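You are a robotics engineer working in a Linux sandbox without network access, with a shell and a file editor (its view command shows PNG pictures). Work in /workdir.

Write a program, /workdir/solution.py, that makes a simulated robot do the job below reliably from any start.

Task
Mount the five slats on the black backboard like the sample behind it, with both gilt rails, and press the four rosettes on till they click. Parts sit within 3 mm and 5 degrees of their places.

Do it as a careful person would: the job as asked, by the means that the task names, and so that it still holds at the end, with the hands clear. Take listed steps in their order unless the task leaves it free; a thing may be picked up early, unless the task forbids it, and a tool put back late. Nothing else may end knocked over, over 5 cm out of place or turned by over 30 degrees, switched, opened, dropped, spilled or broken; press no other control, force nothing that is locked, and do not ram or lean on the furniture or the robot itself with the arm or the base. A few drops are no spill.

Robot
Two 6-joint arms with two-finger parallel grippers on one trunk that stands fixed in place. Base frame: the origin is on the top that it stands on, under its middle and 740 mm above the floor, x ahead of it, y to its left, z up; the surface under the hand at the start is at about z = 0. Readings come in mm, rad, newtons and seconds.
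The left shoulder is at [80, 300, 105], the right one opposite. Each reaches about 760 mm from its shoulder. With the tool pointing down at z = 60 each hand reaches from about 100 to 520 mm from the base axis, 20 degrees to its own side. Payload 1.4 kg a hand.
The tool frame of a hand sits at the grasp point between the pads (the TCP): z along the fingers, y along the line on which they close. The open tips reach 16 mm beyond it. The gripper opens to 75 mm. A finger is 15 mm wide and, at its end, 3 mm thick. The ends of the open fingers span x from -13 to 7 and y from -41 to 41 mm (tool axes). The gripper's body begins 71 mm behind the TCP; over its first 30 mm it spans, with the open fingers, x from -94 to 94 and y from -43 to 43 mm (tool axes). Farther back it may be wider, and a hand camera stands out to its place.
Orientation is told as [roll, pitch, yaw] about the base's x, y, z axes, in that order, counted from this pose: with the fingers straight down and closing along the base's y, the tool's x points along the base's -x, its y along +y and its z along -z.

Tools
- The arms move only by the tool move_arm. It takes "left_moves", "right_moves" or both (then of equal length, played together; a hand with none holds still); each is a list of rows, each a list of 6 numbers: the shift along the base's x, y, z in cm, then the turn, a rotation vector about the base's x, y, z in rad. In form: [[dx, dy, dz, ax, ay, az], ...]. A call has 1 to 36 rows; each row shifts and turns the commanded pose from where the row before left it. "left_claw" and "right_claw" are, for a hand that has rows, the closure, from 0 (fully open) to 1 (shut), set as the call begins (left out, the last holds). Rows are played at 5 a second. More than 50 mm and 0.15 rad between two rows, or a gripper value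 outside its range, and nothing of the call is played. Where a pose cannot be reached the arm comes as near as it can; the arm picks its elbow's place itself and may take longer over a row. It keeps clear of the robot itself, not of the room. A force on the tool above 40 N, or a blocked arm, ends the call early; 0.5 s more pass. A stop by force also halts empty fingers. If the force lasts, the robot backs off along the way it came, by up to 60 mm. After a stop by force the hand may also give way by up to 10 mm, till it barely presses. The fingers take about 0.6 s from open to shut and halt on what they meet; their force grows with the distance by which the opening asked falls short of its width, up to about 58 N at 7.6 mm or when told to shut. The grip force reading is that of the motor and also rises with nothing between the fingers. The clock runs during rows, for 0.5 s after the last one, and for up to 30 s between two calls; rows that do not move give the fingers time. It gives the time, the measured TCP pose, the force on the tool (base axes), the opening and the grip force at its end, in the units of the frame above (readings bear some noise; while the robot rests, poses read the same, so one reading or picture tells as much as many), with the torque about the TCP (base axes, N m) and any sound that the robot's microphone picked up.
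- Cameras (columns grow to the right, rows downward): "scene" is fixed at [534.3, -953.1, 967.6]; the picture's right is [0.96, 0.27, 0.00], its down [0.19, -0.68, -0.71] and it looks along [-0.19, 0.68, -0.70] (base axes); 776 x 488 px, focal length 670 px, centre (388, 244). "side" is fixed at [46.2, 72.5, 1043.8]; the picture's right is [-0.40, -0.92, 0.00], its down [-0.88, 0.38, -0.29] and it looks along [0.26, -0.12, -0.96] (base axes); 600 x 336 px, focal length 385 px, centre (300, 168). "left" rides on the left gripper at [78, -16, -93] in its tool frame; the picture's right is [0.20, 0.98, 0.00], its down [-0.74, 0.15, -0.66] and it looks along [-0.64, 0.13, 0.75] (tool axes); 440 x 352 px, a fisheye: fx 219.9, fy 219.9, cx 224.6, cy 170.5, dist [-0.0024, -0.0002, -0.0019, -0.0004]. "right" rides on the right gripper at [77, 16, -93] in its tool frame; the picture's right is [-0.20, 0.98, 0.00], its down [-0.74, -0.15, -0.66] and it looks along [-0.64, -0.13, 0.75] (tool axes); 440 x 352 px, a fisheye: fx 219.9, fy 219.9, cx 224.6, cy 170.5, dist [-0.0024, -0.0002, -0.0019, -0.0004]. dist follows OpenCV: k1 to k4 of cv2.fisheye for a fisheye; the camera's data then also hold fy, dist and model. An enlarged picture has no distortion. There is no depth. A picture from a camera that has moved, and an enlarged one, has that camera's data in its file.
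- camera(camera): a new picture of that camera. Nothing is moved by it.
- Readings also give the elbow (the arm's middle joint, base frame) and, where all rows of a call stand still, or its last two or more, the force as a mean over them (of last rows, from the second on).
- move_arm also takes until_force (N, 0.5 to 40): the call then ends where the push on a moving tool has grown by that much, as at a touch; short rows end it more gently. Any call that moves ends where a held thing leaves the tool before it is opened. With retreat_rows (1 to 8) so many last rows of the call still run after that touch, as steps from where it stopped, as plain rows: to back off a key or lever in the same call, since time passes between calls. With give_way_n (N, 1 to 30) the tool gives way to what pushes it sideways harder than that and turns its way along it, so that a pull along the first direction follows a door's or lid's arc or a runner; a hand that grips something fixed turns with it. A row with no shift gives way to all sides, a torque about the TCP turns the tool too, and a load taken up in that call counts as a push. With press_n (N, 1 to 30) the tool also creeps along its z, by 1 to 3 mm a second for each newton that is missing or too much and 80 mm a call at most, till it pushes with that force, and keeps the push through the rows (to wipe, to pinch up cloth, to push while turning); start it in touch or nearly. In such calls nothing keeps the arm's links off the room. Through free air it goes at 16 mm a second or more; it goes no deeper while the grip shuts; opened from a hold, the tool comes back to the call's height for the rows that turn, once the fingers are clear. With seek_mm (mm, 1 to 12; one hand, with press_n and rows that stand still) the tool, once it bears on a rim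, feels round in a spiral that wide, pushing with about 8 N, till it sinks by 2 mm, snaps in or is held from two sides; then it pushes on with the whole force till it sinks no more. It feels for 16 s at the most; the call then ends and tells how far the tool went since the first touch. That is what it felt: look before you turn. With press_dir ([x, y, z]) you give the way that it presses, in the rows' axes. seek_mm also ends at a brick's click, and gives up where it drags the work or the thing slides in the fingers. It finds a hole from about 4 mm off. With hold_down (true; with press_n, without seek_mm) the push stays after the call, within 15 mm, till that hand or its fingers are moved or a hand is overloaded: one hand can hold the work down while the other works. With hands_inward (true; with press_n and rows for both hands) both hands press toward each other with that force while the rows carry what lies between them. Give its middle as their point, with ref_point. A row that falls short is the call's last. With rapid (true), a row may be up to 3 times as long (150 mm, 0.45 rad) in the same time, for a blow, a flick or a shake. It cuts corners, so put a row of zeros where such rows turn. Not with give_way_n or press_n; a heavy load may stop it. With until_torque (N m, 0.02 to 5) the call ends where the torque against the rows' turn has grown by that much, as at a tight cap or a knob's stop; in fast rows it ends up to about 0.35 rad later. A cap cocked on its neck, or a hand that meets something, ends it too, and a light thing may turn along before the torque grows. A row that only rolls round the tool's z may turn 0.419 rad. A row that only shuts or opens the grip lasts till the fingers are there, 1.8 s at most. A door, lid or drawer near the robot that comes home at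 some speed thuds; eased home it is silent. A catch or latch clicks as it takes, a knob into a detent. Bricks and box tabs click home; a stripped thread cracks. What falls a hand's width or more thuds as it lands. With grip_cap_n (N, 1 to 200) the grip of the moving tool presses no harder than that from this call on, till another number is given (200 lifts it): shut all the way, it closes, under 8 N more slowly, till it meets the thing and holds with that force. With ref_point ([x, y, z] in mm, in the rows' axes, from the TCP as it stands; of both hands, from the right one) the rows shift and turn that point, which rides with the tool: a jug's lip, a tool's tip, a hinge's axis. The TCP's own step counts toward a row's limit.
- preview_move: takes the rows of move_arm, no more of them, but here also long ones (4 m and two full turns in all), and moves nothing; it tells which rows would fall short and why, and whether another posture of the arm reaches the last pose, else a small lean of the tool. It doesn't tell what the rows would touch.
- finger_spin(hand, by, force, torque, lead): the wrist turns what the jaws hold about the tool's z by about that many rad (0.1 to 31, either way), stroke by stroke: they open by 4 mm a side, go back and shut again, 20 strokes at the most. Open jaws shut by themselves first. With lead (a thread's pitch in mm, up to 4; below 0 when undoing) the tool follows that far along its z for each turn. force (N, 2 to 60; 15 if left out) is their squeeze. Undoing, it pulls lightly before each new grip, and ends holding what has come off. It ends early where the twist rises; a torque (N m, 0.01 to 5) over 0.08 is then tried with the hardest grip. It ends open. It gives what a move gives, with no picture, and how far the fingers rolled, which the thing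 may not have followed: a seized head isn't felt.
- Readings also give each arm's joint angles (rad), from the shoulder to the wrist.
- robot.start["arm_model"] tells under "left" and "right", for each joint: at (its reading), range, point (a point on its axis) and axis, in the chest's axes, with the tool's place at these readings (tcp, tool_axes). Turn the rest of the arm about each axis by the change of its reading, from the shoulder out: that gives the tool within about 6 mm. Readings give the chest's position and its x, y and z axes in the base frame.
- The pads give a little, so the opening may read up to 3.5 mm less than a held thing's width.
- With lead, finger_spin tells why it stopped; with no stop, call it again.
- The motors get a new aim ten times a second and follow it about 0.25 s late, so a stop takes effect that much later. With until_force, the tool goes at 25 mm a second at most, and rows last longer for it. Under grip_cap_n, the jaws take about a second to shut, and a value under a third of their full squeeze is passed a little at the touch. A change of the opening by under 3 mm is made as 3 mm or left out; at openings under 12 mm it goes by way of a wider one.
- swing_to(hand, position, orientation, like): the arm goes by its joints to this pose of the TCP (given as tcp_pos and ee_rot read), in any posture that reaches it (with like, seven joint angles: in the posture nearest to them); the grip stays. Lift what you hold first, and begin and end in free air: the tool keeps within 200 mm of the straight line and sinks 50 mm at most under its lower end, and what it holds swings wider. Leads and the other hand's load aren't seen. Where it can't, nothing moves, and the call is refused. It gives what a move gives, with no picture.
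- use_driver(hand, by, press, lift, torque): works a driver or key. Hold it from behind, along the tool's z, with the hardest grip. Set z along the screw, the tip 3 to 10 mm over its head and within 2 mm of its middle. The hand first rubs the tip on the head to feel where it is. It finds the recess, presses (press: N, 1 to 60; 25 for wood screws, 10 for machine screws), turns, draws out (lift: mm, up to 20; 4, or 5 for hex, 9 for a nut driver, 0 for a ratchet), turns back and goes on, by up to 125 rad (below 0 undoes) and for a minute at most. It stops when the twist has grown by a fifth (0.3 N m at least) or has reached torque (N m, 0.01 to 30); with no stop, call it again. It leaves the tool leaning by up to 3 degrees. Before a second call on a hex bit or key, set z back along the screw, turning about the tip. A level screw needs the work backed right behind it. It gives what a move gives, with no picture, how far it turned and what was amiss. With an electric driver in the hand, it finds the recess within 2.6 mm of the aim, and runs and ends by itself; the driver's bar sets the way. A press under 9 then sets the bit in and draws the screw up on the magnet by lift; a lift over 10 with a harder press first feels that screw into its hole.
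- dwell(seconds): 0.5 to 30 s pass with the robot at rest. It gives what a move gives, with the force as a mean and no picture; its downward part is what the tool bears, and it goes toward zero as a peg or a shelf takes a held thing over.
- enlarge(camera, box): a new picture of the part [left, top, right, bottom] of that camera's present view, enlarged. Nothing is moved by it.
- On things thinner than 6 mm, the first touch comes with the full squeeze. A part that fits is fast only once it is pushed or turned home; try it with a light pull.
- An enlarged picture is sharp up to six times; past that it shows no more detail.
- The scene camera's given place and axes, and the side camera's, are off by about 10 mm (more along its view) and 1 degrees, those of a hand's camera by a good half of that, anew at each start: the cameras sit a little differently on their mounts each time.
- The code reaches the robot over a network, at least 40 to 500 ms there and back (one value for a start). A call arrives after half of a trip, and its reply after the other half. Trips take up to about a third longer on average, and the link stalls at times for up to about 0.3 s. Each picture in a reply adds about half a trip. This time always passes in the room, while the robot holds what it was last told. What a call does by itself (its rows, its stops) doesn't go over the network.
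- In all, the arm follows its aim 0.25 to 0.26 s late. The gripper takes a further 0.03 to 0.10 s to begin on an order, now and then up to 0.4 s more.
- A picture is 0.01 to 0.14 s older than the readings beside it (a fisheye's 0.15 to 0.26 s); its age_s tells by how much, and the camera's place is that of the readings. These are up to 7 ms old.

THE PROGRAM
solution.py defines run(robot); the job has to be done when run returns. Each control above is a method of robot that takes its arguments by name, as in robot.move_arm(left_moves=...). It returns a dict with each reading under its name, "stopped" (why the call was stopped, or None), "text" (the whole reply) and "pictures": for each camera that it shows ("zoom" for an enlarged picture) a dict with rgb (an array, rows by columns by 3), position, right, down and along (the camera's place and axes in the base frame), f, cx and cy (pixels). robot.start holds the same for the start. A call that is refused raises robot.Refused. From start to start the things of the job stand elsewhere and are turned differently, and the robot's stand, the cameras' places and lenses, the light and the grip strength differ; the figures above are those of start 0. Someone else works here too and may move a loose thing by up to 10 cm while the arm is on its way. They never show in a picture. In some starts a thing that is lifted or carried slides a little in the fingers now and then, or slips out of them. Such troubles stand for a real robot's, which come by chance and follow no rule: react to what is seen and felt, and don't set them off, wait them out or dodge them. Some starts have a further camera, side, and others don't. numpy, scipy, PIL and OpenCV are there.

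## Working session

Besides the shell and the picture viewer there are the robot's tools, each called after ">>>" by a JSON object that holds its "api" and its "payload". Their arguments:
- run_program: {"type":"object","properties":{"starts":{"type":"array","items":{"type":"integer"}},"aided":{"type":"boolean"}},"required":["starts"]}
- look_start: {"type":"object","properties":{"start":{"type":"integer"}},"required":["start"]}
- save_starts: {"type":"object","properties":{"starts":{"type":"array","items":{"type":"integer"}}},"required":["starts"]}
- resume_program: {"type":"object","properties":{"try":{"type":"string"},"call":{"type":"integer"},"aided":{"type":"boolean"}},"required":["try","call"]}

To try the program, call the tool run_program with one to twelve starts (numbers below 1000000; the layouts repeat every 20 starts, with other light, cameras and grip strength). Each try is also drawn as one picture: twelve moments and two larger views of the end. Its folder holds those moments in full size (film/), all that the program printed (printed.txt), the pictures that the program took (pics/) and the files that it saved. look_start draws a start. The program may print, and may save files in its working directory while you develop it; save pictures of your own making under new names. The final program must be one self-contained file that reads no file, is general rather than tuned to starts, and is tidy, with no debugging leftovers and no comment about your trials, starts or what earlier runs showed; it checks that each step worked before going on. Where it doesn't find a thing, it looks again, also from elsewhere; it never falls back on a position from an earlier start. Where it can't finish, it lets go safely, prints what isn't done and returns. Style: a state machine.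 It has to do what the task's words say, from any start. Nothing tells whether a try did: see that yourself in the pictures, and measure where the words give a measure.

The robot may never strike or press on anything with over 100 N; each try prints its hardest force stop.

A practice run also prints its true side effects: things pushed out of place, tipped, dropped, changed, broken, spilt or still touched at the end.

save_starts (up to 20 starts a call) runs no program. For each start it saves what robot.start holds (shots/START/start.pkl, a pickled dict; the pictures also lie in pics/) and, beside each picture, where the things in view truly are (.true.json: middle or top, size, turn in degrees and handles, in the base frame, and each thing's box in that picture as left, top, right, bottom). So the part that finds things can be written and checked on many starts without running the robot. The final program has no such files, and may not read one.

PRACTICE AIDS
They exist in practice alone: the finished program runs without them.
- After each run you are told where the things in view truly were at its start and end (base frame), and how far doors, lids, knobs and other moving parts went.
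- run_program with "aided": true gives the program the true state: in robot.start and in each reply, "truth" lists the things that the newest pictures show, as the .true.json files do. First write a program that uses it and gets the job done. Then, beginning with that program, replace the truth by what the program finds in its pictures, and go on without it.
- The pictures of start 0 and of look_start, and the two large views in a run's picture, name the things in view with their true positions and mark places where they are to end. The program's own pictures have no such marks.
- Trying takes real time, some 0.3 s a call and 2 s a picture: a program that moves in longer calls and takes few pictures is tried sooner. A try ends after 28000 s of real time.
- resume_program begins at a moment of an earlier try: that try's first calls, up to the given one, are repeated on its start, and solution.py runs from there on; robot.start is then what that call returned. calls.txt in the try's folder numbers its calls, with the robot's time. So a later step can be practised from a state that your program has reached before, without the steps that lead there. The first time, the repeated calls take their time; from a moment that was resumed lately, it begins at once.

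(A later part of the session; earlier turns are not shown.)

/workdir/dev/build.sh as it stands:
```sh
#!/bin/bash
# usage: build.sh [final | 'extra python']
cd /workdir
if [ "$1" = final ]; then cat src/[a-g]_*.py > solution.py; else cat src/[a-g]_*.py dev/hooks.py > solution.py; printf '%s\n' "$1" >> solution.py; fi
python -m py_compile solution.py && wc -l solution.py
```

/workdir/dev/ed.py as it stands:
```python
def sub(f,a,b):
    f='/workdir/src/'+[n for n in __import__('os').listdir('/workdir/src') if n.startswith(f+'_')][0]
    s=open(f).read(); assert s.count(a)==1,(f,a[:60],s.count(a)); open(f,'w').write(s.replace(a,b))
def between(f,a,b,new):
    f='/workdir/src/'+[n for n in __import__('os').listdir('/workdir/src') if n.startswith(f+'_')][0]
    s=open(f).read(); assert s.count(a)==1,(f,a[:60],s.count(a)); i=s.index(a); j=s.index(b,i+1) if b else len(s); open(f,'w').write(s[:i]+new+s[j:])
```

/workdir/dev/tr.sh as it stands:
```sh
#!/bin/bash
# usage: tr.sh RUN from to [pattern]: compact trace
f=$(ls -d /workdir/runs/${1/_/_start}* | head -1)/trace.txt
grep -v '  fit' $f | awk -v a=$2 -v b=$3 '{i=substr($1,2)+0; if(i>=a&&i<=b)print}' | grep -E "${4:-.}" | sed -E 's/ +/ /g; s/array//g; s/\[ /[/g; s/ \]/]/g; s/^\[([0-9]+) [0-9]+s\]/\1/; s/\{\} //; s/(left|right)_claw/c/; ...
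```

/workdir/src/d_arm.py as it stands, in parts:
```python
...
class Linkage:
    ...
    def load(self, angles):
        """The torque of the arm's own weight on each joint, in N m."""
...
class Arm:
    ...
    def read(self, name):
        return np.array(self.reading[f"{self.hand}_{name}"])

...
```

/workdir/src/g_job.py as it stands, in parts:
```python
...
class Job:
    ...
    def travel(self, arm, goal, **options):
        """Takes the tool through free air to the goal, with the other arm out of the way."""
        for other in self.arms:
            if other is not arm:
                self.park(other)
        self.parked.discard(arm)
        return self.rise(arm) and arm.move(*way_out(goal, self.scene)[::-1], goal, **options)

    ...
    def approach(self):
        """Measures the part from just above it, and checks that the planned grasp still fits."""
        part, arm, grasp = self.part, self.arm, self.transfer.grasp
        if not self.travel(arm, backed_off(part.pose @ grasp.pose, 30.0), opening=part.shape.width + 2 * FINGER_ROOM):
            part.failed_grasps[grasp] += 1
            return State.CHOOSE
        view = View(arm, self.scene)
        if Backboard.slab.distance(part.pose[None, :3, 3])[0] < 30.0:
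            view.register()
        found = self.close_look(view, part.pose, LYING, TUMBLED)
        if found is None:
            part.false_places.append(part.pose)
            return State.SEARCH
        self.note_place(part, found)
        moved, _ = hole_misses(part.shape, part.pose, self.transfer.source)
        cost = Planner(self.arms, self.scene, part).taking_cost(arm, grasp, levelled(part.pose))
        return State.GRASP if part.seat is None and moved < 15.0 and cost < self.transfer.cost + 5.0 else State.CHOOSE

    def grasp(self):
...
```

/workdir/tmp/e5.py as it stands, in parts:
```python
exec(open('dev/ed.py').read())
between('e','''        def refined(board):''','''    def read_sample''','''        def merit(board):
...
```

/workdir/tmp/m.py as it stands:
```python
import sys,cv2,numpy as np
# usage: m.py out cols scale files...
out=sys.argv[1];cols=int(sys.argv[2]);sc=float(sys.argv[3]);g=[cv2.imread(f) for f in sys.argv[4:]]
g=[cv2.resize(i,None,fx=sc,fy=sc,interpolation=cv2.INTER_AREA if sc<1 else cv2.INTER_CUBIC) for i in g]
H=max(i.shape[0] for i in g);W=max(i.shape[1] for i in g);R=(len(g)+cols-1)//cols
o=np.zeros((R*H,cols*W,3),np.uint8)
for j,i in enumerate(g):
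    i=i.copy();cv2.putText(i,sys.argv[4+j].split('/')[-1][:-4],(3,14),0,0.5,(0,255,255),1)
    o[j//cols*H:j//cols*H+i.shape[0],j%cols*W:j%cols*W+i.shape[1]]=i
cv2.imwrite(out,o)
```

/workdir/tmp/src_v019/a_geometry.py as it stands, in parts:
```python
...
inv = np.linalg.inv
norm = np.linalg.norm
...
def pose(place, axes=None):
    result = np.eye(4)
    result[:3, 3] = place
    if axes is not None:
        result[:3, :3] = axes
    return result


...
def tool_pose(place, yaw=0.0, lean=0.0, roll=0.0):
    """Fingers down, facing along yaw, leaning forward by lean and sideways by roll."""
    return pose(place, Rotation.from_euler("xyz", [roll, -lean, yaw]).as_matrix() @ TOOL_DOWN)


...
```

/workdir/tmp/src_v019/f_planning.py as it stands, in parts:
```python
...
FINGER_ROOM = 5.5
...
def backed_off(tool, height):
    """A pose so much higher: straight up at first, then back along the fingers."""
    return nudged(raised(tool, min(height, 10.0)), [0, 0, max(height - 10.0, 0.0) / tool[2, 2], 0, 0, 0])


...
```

```bash
cd /workdir && W=200 dev/tr.sh 020_189 355 370; ls runs/020_start189/ov | grep -E '^(36[0-9])'
```

```text
355 mv r 3 {'c': 0.5} [252.1, -66.9, 61.0] w 31.7 F [0.3, 0.7, 0.5] 
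356 mv r 6 [247.0, -68.6, 85.8] w 31.7 F [0.1, -1.0, -2.2] 
357 register True 80 [0.1 0.7 0.6] [0.3 0.2 -0.2]
358 measure rosette [-47.5 -147.2 44.2 -0.0 0. -1.4] d [-0.0 0.7 0.2 -0.0 0. -1.4] paint 98 sup [92, 87, 93]
358 note rosette SEATED
358 CHOOSE rosette
358 plan rosette ('right', 'pick', ([320.5, -231.8 , 17.2]), ([60., 37., 0.]), 'to', ([195., 0., 0., 0., 0., 15.]), ([75., 37., -0.]), False, 5.4)
358 APPROACH rosette
359 mv r 21 {'c': 0.5} [608.9, -150.3, 39.0] w 34.9 F [3.4, 1.1, 0.4] 
361 measure rosette None d None paint None sup [45, 35, 13, 45, 36, 20]
361 SEARCH rosette
362 find rosette [324.1 -229.2 0. 0. 0. 0.] likeness=72
362 CHOOSE rosette
362 plan rosette ('right', 'pick', ([319.3, -237.4, 17.2]), ([60., 37., 0.]), 'to', ([195., 0., 0., 0., 0., 15.]), ([75., 37., -0.]), False, 3.8)
362 APPROACH rosette
363 mv r 10 [443.1, -154.2, 79.2] w 34.9 F [0.6, -0.1, -1.2] 
364 mv r 11 {'c': 0.5} [612.1, -154.8, 57.0] w 34.9 F [3.7, 0.7, 0.4] 
366 measure rosette None d None paint None sup [11, 13, 7, 48, 46, 49]
366 SEARCH rosette
367 find rosette [329.0 -227.4 0. 0. 0. 0.] likeness=53
368 mv r 10 [433.5, -162.4, 71.0] w 34.9 F [1.1, -0.5, -0.8] 
369 mv r 5 [442.5, -160.2, 94.1] w 34.9 F [-1.1, -0.2, -1.9] 
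370 mv r 19 {'c': 0.0} [510.2, -207.0, 101.0] w 74.9 F None right hand out of reach, approached as far as the arm can: row 15 (row 15: joint 4 at its end (1 is at the shoulder); short by 12.0 mm and 0
361_242.jpg
361_243.jpg
361_244.jpg
361_245.jpg
361_246.jpg
361_247.jpg
362_map.png
366_248.jpg
366_249.jpg
366_250.jpg
366_251.jpg
366_252.jpg
366_253.jpg
367_map.png
```

```bash
cd /workdir && dev/build.sh "" && df -h . | tail -1 && du -sh runs && nproc
```

```text
1777 solution.py
/dev/vda        252G  6.0G   76G   8% /
4.0G	runs
2
```

```bash
cd /workdir && python tmp/m.py tmp/o.png 1 0.8 runs/020_start189/ov/361_242.jpg runs/020_start189/ov/366_251.jpg
```

```text
(no output)
```

View /workdir/tmp/o.png

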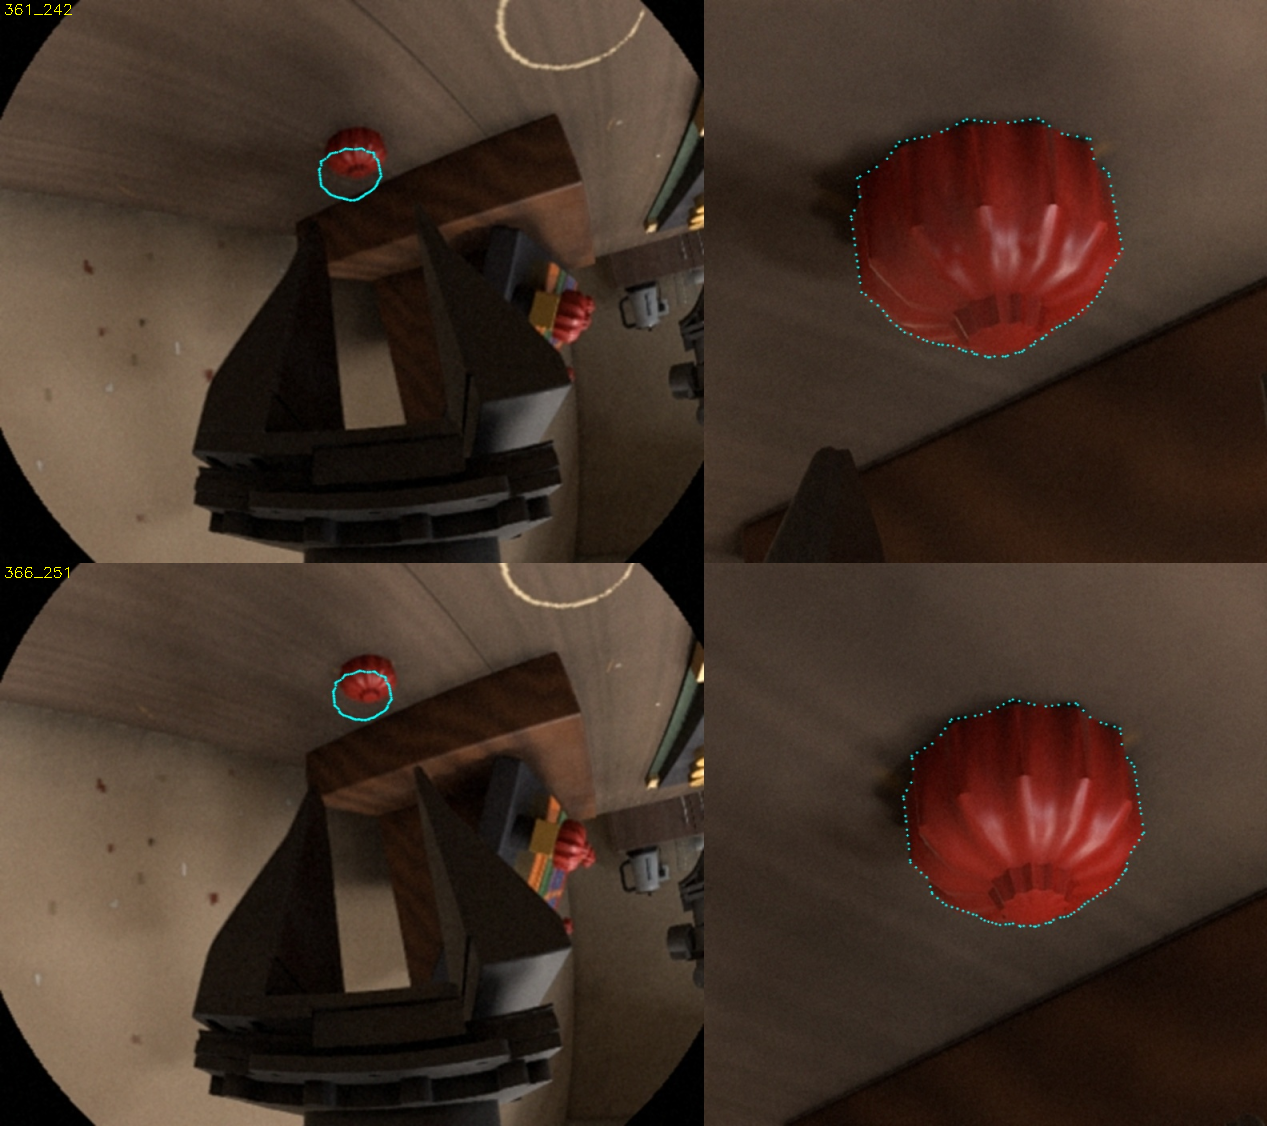

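```bash
cd /workdir && python - <<'P'
import pickle,numpy as np
L=pickle.load(open('runs/020_start189/log.pkl','rb'))
for i in range(358,368):
    n,k,r=L[i]
    print(i,n,r.get('time_s'),r.get('right_tcp_pos'),r.get('right_joint angles'),[ (c,p.get('age_s'),np.round(p['position'],1)) for c,p in r.get('pictures',{}).items()])
print(np.round(L[359][1]['right_moves'],3))
print(L[359][2]['text'])
P
```

```text
358 enlarge None None None [('zoom', 0.189, array([143.3, -56.7, 149.5]))]
359 move_arm 761.9 [608.9, -150.3, 39.0] [0.178, 1.141, 0.0, 0.456, 1.159, 1.084, -0.791] []
360 camera None None None [('right', 0.206, array([ 540.8, -246.3,   72.4]))]
361 enlarge None None None [('zoom', 0.206, array([ 540.4, -246.4,   71.8]))]
362 camera None None None [('right', 0.192, array([ 539.8, -246.5,   70.8]))]
363 move_arm 782.4 [443.1, -154.2, 79.2] [0.243, 0.283, 0.0, 1.731, 0.707, 1.101, -0.728] []
364 move_arm 785.2 [612.1, -154.8, 57.0] [0.173, 1.115, 0.0, 0.438, 1.171, 1.096, -0.803] []
365 camera None None None [('right', 0.19, array([ 542.9, -250.6,   88.7]))]
366 enlarge None None None [('zoom', 0.19, array([ 542.9, -250.6,   88.6]))]
367 camera None None None [('right', 0.205, array([ 541.9, -251. ,   86.9]))]
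[[ 1.767e+00 -7.870e-01 -2.800e-02  5.000e-03 -2.200e-02  9.400e-02]
 [ 1.766e+00 -7.810e-01 -3.000e-02  8.000e-03 -2.200e-02  9.400e-02]
 [ 1.766e+00 -7.750e-01 -3.000e-02  1.000e-02 -2.200e-02  9.400e-02]
 [ 1.766e+00 -7.710e-01 -2.800e-02  1.300e-02 -2.100e-02  9.400e-02]
 [ 1.765e+00 -7.670e-01 -2.500e-02  1.600e-02 -2.100e-02  9.400e-02]
 [ 1.765e+00 -7.650e-01 -1.900e-02  1.800e-02 -2.000e-02  9.300e-02]
 [ 1.764e+00 -7.640e-01 -1.200e-02  2.100e-02 -1.900e-02  9.300e-02]
 [ 1.763e+00 -7.640e-01 -3.000e-03  2.300e-02 -1.800e-02  9.300e-02]
 [ 1.761e+00 -7.660e-01  7.000e-03  2.500e-02 -1.600e-02  9.300e-02]
 [ 1.759e+00 -7.680e-01  1.800e-02  2.600e-02 -1.500e-02  9.300e-02]
 [ 1.756e+00 -7.720e-01  2.900e-02  2.800e-02 -1.300e-02  9.300e-02]
 [ 2.907e+00  5.100e-02 -6.510e-01  1.000e-03 -0.000e+00  0.000e+00]
 [ 2.907e+00  4.900e-02 -6.480e-01  1.000e-03 -0.000e+00  0.000e+00]
 [ 2.907e+00  4.700e-02 -6.450e-01  1.000e-03 -0.000e+00  0.000e+00]
 [ 2.905e+00  4.600e-02 -6.430e-01  0.000e+00 -0.000e+00  0.000e+00]
 [ 2.901e+00  4.400e-02 -6.420e-01  0.000e+00 -0.000e+00  0.000e+00]
 [ 2.880e+00  3.900e-02 -6.500e-01  0.000e+00 -0.000e+00  0.000e+00]
 [ 0.000e+00  0.000e+00  0.000e+00 -0.000e+00 -0.000e+00 -0.000e+00]
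 [ 1.000e-03  1.000e-03 -7.700e-02  0.000e+00 -0.000e+00  0.000e+00]
 [ 0.000e+00  0.000e+00  0.000e+00  0.000e+00  0.000e+00  0.000e+00]
 [ 0.000e+00  0.000e+00  0.000e+00  0.000e+00  0.000e+00  0.000e+00]]
time_s: 761.9
left_tcp_pos: [294.3, 506.3, 107.1]
left_ee_rot: [-0.009, -0.154, 0.281]
left_ft_force: [-0.6, -0.4, 1.0]
left_mean force: [0.03, 0.23, -0.1]
left_ft_torque: [-0.01, 0.01, 0.0]
left_width: 31.7
left_grip_force: 0.1
left_joint angles: [-0.703, 0.18, 0.0, 1.684, 1.141, 1.499, -0.417]
left_elbow: [111.0, 343.1, 364.9]
right_tcp_pos: [608.9, -150.3, 39.0]
right_ee_rot: [0.043, -0.611, 1.052]
right_ft_force: [6.5, 0.8, 0.4]
right_mean force: [3.44, 1.1, 0.46]
right_ft_torque: [-0.03, 0.09, -0.01]
right_width: 34.9
right_grip_force: 0.0
right_joint angles: [0.178, 1.141, 0.0, 0.456, 1.159, 1.084, -0.791]
right_elbow: [316.0, -253.9, 214.9]
right joints allow a turn about the tool's z of: [0.0, -1.222]
chest position: [0.1, -0.0, 105.1]
chest axes: [[1.0, 0.0, 0.0], [0.0, 1.0, 0.0], [0.0, 0.0, 1.0]]
```

```bash
cd /workdir && cat > tmp/rest.py <<'P'
import pickle,numpy as np,glob,sys
sys.path.insert(0,'.')
src=''.join(open(f).read() for f in sorted(glob.glob('src/[a-c]_*.py')))
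exec(src)
for run in sorted(glob.glob('runs/%s_start*'%sys.argv[1])):
    L=pickle.load(open(run+'/log.pkl','rb'))
    def told(r,h):
        roll,pitch,yaw=r[h+'_ee_rot']; return tool_pose(r[h+'_tcp_pos'],yaw,-pitch,roll)
    def cam(p): return pose(p['position'],np.array([p['right'],p['down'],p['along']]).T)
    eye={h:inv(told(L[0][2],h))@cam(L[0][2]['pictures'][h]) for h in ('left','right')}
    last=L[0][2]; d=[]
    for i,(n,k,r) in enumerate(L):
        if n=='move_arm': last=r
        if n=='camera':
            h=k['camera']; e=norm((told(last,h)@eye[h])[:3,3]-r['pictures'][h]['position']); d.append((e,i,last[h+'_tcp_pos']))
    e=np.array([x[0] for x in d])
    print(run,len(e),np.percentile(e,[50,80,90,95]).round(2),[(round(a,1),i,round(p[0])) for a,i,p in d if a>.4])
P
python tmp/rest.py 020
```

```text
runs/020_start100 139 [0.58 0.82 0.9  1.03] [(np.float64(0.6), 4, 249), (np.float64(0.5), 6, 302), (np.float64(0.6), 8, 328), (np.float64(0.8), 10, 300), (np.float64(0.8), 12, 312), (np.float64(1.1), 14, 299), (np.float64(0.9), 16, 344), (np.float64(0.6), 18, 354), (np.float64(0.4), 25, 427), (np.float64(0.4), 29, 204), (np.float64(0.5), 34, 280), (np.float64(0.6), 36, 307), (np.float64(0.5), 38, 330), (np.float64(0.7), 44, 302), (np.float64(0.7), 46, 345), (np.float64(0.6), 48, 357), (np.float64(0.5), 50, 510), (np.float64(0.6), 55, 320), (np.float64(0.4), 60, 301), (np.float64(0.4), 62, 307), (np.float64(0.7), 80, 318), (np.float64(0.5), 86, 311), (np.float64(0.5), 92, 309), (np.float64(0.5), 96, 308), (np.float64(0.4), 98, 310), (np.float64(0.5), 106, 326), (np.float64(0.5), 112, 308), (np.float64(0.6), 116, 309), (np.float64(0.4), 119, 310), (np.float64(0.5), 124, 253), (np.float64(0.6), 129, 342), (np.float64(0.4), 131, 343), (np.float64(0.5), 133, 342),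 (np.float64(0.4), 138, 340), (np.float64(0.5), 142, 247), (np.float64(0.6), 152, 313), (np.float64(0.6), 155, 313), (np.float64(0.5), 162, 486), (np.float64(0.4), 166, 505), (np.float64(0.7), 176, 505), (np.float64(0.4), 182, 501), (np.float64(0.4), 185, 501), (np.float64(1.3), 188, 513), (np.float64(0.6), 191, 512), (np.float64(0.9), 195, 503), (np.float64(0.5), 201, 251), (np.float64(0.6), 205, 503), (np.float64(0.7), 209, 503), (np.float64(0.6), 215, 502), (np.float64(0.7), 220, 500), (np.float64(0.7), 231, 511), (np.float64(1.1), 235, 502), (np.float64(1.1), 239, 503), (np.float64(0.9), 245, 250), (np.float64(0.8), 249, 252), (np.float64(0.9), 253, 252), (np.float64(0.9), 257, 251), (np.float64(1.0), 262, 252), (np.float64(0.4), 268, 502), (np.float64(0.8), 272, 504), (np.float64(0.5), 278, 347), (np.float64(0.6), 282, 502), (np.float64(0.7), 286, 503), (np.float64(0.7), 292, 504), (np.float64(0.7), 297, 504), (np.float64(0.6), 301, 506), (np.float64(0.8), 307, 345), (np.float64(0.7), 311, 507), (np.float64(0.7), 315, 505), (np.float64(0.8), 321, 505), (np.float64(0.8), 326, 507), (np.float64(0.9), 330, 509), (np.float64(0.7), 336, 346), (np.float64(0.8), 340, 509), (np.float64(0.6), 344, 508), (np.float64(0.8), 348, 509), (np.float64(0.5), 354, 510), (np.float64(0.8), 359, 506), (np.float64(1.0), 363, 510), (np.float64(0.9), 369, 346), (np.float64(0.7), 373, 511), (np.float64(1.1), 377, 508), (np.float64(1.0), 383, 510), (np.float64(0.8), 388, 510), (np.float64(0.5), 392, 512), (np.float64(0.8), 399, 348), (np.float64(0.7), 405, 509), (np.float64(0.7), 409, 510), (np.float64(0.8), 415, 512), (np.float64(0.8), 420, 511), (np.float64(0.5), 424, 514), (np.float64(0.6), 430, 512), (np.float64(0.5), 434, 516), (np.float64(1.3), 440, 509), (np.float64(1.0), 444, 514), (np.float64(0.7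), 450, 345), (np.float64(0.6), 454, 513), (np.float64(0.7), 458, 512), (np.float64(0.7), 464, 514), (np.float64(0.9), 469, 516), (np.float64(0.6), 473, 517), (np.float64(0.8), 477, 516), (np.float64(0.7), 484, 364), (np.float64(0.8), 490, 519), (np.float64(1.2), 494, 515), (np.float64(0.5), 498, 517), (np.float64(0.8), 502, 519), (np.float64(1.0), 506, 543), (np.float64(0.8), 510, 542), (np.float64(0.8), 517, 559)]
runs/020_start124 132 [0.4  0.66 0.77 0.93] [(np.float64(0.8), 4, 250), (np.float64(0.6), 8, 329), (np.float64(0.7), 12, 315), (np.float64(0.9), 14, 301), (np.float64(0.9), 16, 346), (np.float64(0.5), 18, 356), (np.float64(0.5), 20, 373), (np.float64(0.5), 29, 206), (np.float64(0.4), 34, 294), (np.float64(0.4), 36, 329), (np.float64(0.5), 40, 309), (np.float64(0.6), 42, 296), (np.float64(1.0), 44, 340), (np.float64(0.4), 55, 206), (np.float64(0.4), 60, 326), (np.float64(0.4), 72, 302), (np.float64(0.4), 76, 208), (np.float64(0.5), 98, 309), (np.float64(0.5), 106, 308), (np.float64(0.5), 113, 267), (np.float64(0.4), 115, 272), (np.float64(0.5), 119, 343), (np.float64(0.4), 121, 343), (np.float64(0.8), 144, 323), (np.float64(0.4), 148, 332), (np.float64(0.4), 152, 335), (np.float64(0.7), 175, 482), (np.float64(0.7), 179, 483), (np.float64(1.0), 183, 480), (np.float64(1.0), 189, 253), (np.float64(0.5), 193, 252), (np.float64(0.7), 197, 254), (np.float64(0.9), 201, 254), (np.float64(0.6), 206, 254), (np.float64(0.4), 220, 482), (np.float64(0.8), 226, 340), (np.float64(0.7), 230, 341), (np.float64(0.7), 234, 342), (np.float64(0.7), 238, 343), (np.float64(0.8), 243, 343), (np.float64(1.2), 263, 342), (np.float64(0.8), 266, 343), (np.float64(0.5), 271, 339), (np.float64(0.6), 275, 597), (np.float64(0.6), 278, 607), (np.float64(0.4), 281, 607), (np.float64(0.6), 286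, 388), (np.float64(0.8), 298, 406), (np.float64(0.9), 301, 408), (np.float64(1.2), 320, 600), (np.float64(0.6), 323, 614), (np.float64(0.6), 339, 485), (np.float64(0.4), 355, 340), (np.float64(0.5), 358, 342), (np.float64(0.8), 369, 596), (np.float64(1.0), 373, 599), (np.float64(0.7), 376, 612), (np.float64(0.4), 381, 380), (np.float64(0.8), 384, 401), (np.float64(0.6), 389, 387), (np.float64(0.7), 393, 412), (np.float64(0.5), 396, 413), (np.float64(0.5), 404, 250), (np.float64(0.5), 422, 301), (np.float64(0.6), 427, 300)]
runs/020_start145 139 [0.42 0.73 0.94 1.06] [(np.float64(0.5), 8, 325), (np.float64(0.6), 12, 308), (np.float64(0.8), 14, 296), (np.float64(0.6), 16, 338), (np.float64(0.6), 20, 369), (np.float64(0.5), 22, 513), (np.float64(0.5), 34, 281), (np.float64(0.4), 40, 297), (np.float64(0.6), 42, 306), (np.float64(0.7), 44, 292), (np.float64(1.1), 46, 338), (np.float64(0.7), 48, 351), (np.float64(0.4), 50, 513), (np.float64(0.5), 74, 308), (np.float64(0.5), 80, 306), (np.float64(0.4), 85, 306), (np.float64(0.5), 99, 336), (np.float64(0.5), 105, 307), (np.float64(0.5), 107, 305), (np.float64(0.5), 113, 306), (np.float64(0.6), 116, 301), (np.float64(0.4), 125, 310), (np.float64(0.5), 129, 311), (np.float64(0.4), 148, 307), (np.float64(0.6), 150, 305), (np.float64(0.4), 154, 307), (np.float64(0.5), 167, 309), (np.float64(0.4), 182, 310), (np.float64(0.8), 189, 478), (np.float64(0.9), 193, 476), (np.float64(0.8), 199, 246), (np.float64(0.9), 203, 244), (np.float64(0.9), 207, 246), (np.float64(0.7), 211, 246), (np.float64(0.8), 215, 246), (np.float64(1.0), 220, 246), (np.float64(0.8), 226, 501), (np.float64(1.0), 230, 494), (np.float64(1.1), 234, 493), (np.float64(1.1), 240, 340), (np.float64(1.0), 244, 342), (np.float64(1.0), 248, 343), (np.float64(1.1), 252, 343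), (np.float64(1.1), 257, 343), (np.float64(0.4), 264, 550), (np.float64(0.5), 267, 554), (np.float64(1.3), 273, 248), (np.float64(1.0), 276, 246), (np.float64(1.1), 279, 245), (np.float64(0.8), 282, 246), (np.float64(0.7), 287, 242), (np.float64(0.9), 291, 552), (np.float64(0.7), 294, 555), (np.float64(0.5), 299, 441), (np.float64(0.9), 302, 459), (np.float64(0.6), 307, 446), (np.float64(1.0), 311, 463), (np.float64(1.2), 314, 464), (np.float64(0.9), 317, 462), (np.float64(0.4), 335, 608), (np.float64(0.6), 341, 619), (np.float64(0.6), 349, 391), (np.float64(0.4), 369, 346), (np.float64(0.6), 384, 612), (np.float64(0.6), 387, 630), (np.float64(0.7), 390, 628), (np.float64(0.4), 395, 448), (np.float64(0.5), 403, 449), (np.float64(0.5), 410, 463), (np.float64(0.6), 416, 248), (np.float64(0.4), 419, 246), (np.float64(0.8), 422, 247), (np.float64(0.7), 425, 247), (np.float64(0.8), 430, 243)]
runs/020_start166 4 [0.36 0.42 0.43 0.43] [(np.float64(0.4), 6, 281), (np.float64(0.4), 8, 280)]
runs/020_start189 158 [0.51 0.7  0.79 0.92] [(np.float64(0.5), 6, 276), (np.float64(0.9), 8, 330), (np.float64(0.8), 12, 302), (np.float64(0.6), 14, 289), (np.float64(0.8), 16, 332), (np.float64(0.6), 20, 365), (np.float64(0.6), 22, 513), (np.float64(0.5), 25, 429), (np.float64(0.4), 27, 319), (np.float64(0.5), 29, 202), (np.float64(0.4), 32, 250), (np.float64(0.5), 34, 302), (np.float64(0.5), 36, 331), (np.float64(0.7), 38, 303), (np.float64(0.7), 40, 314), (np.float64(0.7), 42, 302), (np.float64(0.9), 44, 346), (np.float64(1.7), 46, 363), (np.float64(0.5), 48, 521), (np.float64(0.4), 51, 434), (np.float64(0.6), 53, 323), (np.float64(0.7), 55, 209), (np.float64(0.5), 58, 236), (np.float64(0.7), 60, 236), (np.float64(0.4), 64, 307), (np.float64(0.7), 66, 310), (np.float64(0.6), 68, 310), (np.float64(0.6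), 72, 307), (np.float64(0.4), 76, 292), (np.float64(0.5), 82, 307), (np.float64(0.5), 84, 306), (np.float64(0.6), 86, 307), (np.float64(0.5), 88, 307), (np.float64(0.6), 91, 300), (np.float64(0.6), 94, 334), (np.float64(0.6), 104, 299), (np.float64(0.5), 106, 298), (np.float64(0.4), 108, 300), (np.float64(0.6), 111, 294), (np.float64(0.5), 114, 249), (np.float64(0.6), 120, 304), (np.float64(0.5), 122, 306), (np.float64(0.5), 124, 308), (np.float64(0.7), 128, 306), (np.float64(0.6), 133, 307), (np.float64(0.4), 136, 276), (np.float64(0.4), 138, 276), (np.float64(0.4), 143, 308), (np.float64(0.4), 169, 306), (np.float64(0.4), 173, 307), (np.float64(0.6), 175, 304), (np.float64(0.4), 183, 295), (np.float64(0.4), 186, 489), (np.float64(0.7), 190, 503), (np.float64(0.6), 194, 500), (np.float64(0.9), 198, 498), (np.float64(0.7), 205, 255), (np.float64(0.5), 209, 255), (np.float64(0.5), 213, 255), (np.float64(1.0), 218, 255), (np.float64(0.7), 224, 500), (np.float64(0.7), 228, 499), (np.float64(0.7), 232, 499), (np.float64(0.4), 238, 335), (np.float64(0.6), 242, 337), (np.float64(0.6), 246, 336), (np.float64(0.9), 250, 336), (np.float64(0.7), 254, 337), (np.float64(0.5), 258, 338), (np.float64(0.6), 263, 338), (np.float64(0.8), 268, 338), (np.float64(0.4), 272, 338), (np.float64(0.5), 278, 338), (np.float64(0.4), 282, 336), (np.float64(0.6), 286, 338), (np.float64(0.4), 290, 336), (np.float64(0.8), 294, 337), (np.float64(0.9), 299, 334), (np.float64(0.5), 304, 298), (np.float64(0.6), 306, 545), (np.float64(0.7), 312, 552), (np.float64(0.5), 318, 330), (np.float64(0.7), 330, 566), (np.float64(0.7), 334, 578), (np.float64(0.9), 337, 592), (np.float64(0.7), 340, 589), (np.float64(0.6), 343, 589), (np.float64(0.5), 349, 254), (np.float64(0.7), 357, 247), (np.float64(0.8), 360, 609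), (np.float64(1.3), 362, 609), (np.float64(0.9), 365, 612), (np.float64(1.5), 367, 612), (np.float64(1.9), 371, 510), (np.float64(0.4), 376, 469), (np.float64(0.4), 379, 326), (np.float64(0.4), 390, 294), (np.float64(0.7), 393, 197), (np.float64(0.6), 401, 427), (np.float64(0.5), 403, 320), (np.float64(0.7), 408, 608), (np.float64(0.7), 411, 621), (np.float64(0.7), 414, 618), (np.float64(0.8), 419, 487), (np.float64(0.5), 422, 493), (np.float64(0.7), 425, 493), (np.float64(0.9), 430, 492), (np.float64(0.5), 435, 487), (np.float64(0.6), 438, 486), (np.float64(0.7), 444, 342), (np.float64(0.7), 450, 342), (np.float64(0.6), 455, 338), (np.float64(1.0), 458, 607), (np.float64(0.4), 461, 618), (np.float64(0.5), 464, 621), (np.float64(0.5), 478, 245), (np.float64(0.7), 483, 238), (np.float64(0.5), 486, 299), (np.float64(0.4), 491, 302)]
runs/020_start212 121 [0.47 0.83 0.92 1.12] [(np.float64(0.6), 8, 326), (np.float64(0.7), 12, 306), (np.float64(1.5), 14, 295), (np.float64(1.1), 16, 340), (np.float64(0.9), 18, 351), (np.float64(0.7), 20, 368), (np.float64(0.5), 22, 515), (np.float64(0.4), 25, 430), (np.float64(0.6), 27, 322), (np.float64(0.6), 40, 303), (np.float64(0.9), 42, 289), (np.float64(1.2), 44, 335), (np.float64(0.5), 48, 515), (np.float64(0.6), 51, 428), (np.float64(0.6), 58, 227), (np.float64(0.9), 60, 229), (np.float64(0.5), 64, 307), (np.float64(0.5), 70, 304), (np.float64(0.4), 74, 300), (np.float64(0.5), 76, 304), (np.float64(0.4), 80, 304), (np.float64(0.6), 82, 304), (np.float64(0.5), 84, 305), (np.float64(0.6), 87, 298), (np.float64(0.5), 90, 361), (np.float64(0.7), 92, 372), (np.float64(0.6), 109, 252), (np.float64(0.6), 111, 255), (np.float64(0.6), 113, 252), (np.float64(0.5), 121, 306), (np.float64(0.4), 129, 299), (np.float64(0.5), 134, 310), (np.float64(0.4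), 136, 306), (np.float64(0.4), 145, 308), (np.float64(0.6), 149, 257), (np.float64(0.4), 161, 301), (np.float64(0.4), 165, 303), (np.float64(1.1), 174, 497), (np.float64(0.9), 178, 498), (np.float64(0.9), 182, 499), (np.float64(1.0), 188, 244), (np.float64(1.1), 192, 247), (np.float64(1.2), 196, 245), (np.float64(1.2), 200, 247), (np.float64(0.9), 204, 246), (np.float64(0.9), 208, 246), (np.float64(0.9), 213, 247), (np.float64(0.9), 218, 250), (np.float64(0.6), 224, 505), (np.float64(0.9), 228, 502), (np.float64(0.9), 232, 501), (np.float64(0.9), 238, 339), (np.float64(0.6), 242, 338), (np.float64(0.8), 246, 341), (np.float64(0.7), 250, 339), (np.float64(0.5), 254, 340), (np.float64(0.8), 259, 338), (np.float64(0.7), 268, 551), (np.float64(0.5), 279, 335), (np.float64(0.5), 282, 336), (np.float64(0.5), 290, 332), (np.float64(0.8), 294, 449), (np.float64(0.8), 297, 450), (np.float64(0.6), 303, 343), (np.float64(0.8), 314, 559), (np.float64(1.3), 317, 565), (np.float64(0.8), 323, 382), (np.float64(0.8), 326, 398), (np.float64(1.0), 329, 403), (np.float64(0.7), 334, 384), (np.float64(0.9), 338, 410), (np.float64(0.7), 341, 409), (np.float64(0.5), 360, 249), (np.float64(0.5), 367, 588), (np.float64(0.5), 370, 586), (np.float64(0.4), 375, 240), (np.float64(0.5), 378, 240), (np.float64(0.4), 383, 233)]
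```

```bash
cd /workdir && python - <<'P'
exec(open('dev/ed.py').read())
sub('g','''        if not self.travel(arm, backed_off(part.pose @ grasp.pose, 30.0), opening=part.shape.width + 2 * FINGER_ROOM):
''','''        above = backed_off(part.pose @ grasp.pose, 30.0)
        if not self.travel(arm, above, settle=True, opening=part.shape.width + 2 * FINGER_ROOM):
''')
sub('g','''            part.false_places.append(part.pose)
''','''            part.false_places.append(part.pose)
            part.failed_grasps[grasp] += 1
''')
P
dev/build.sh ""
```

```text
1779 solution.py
```

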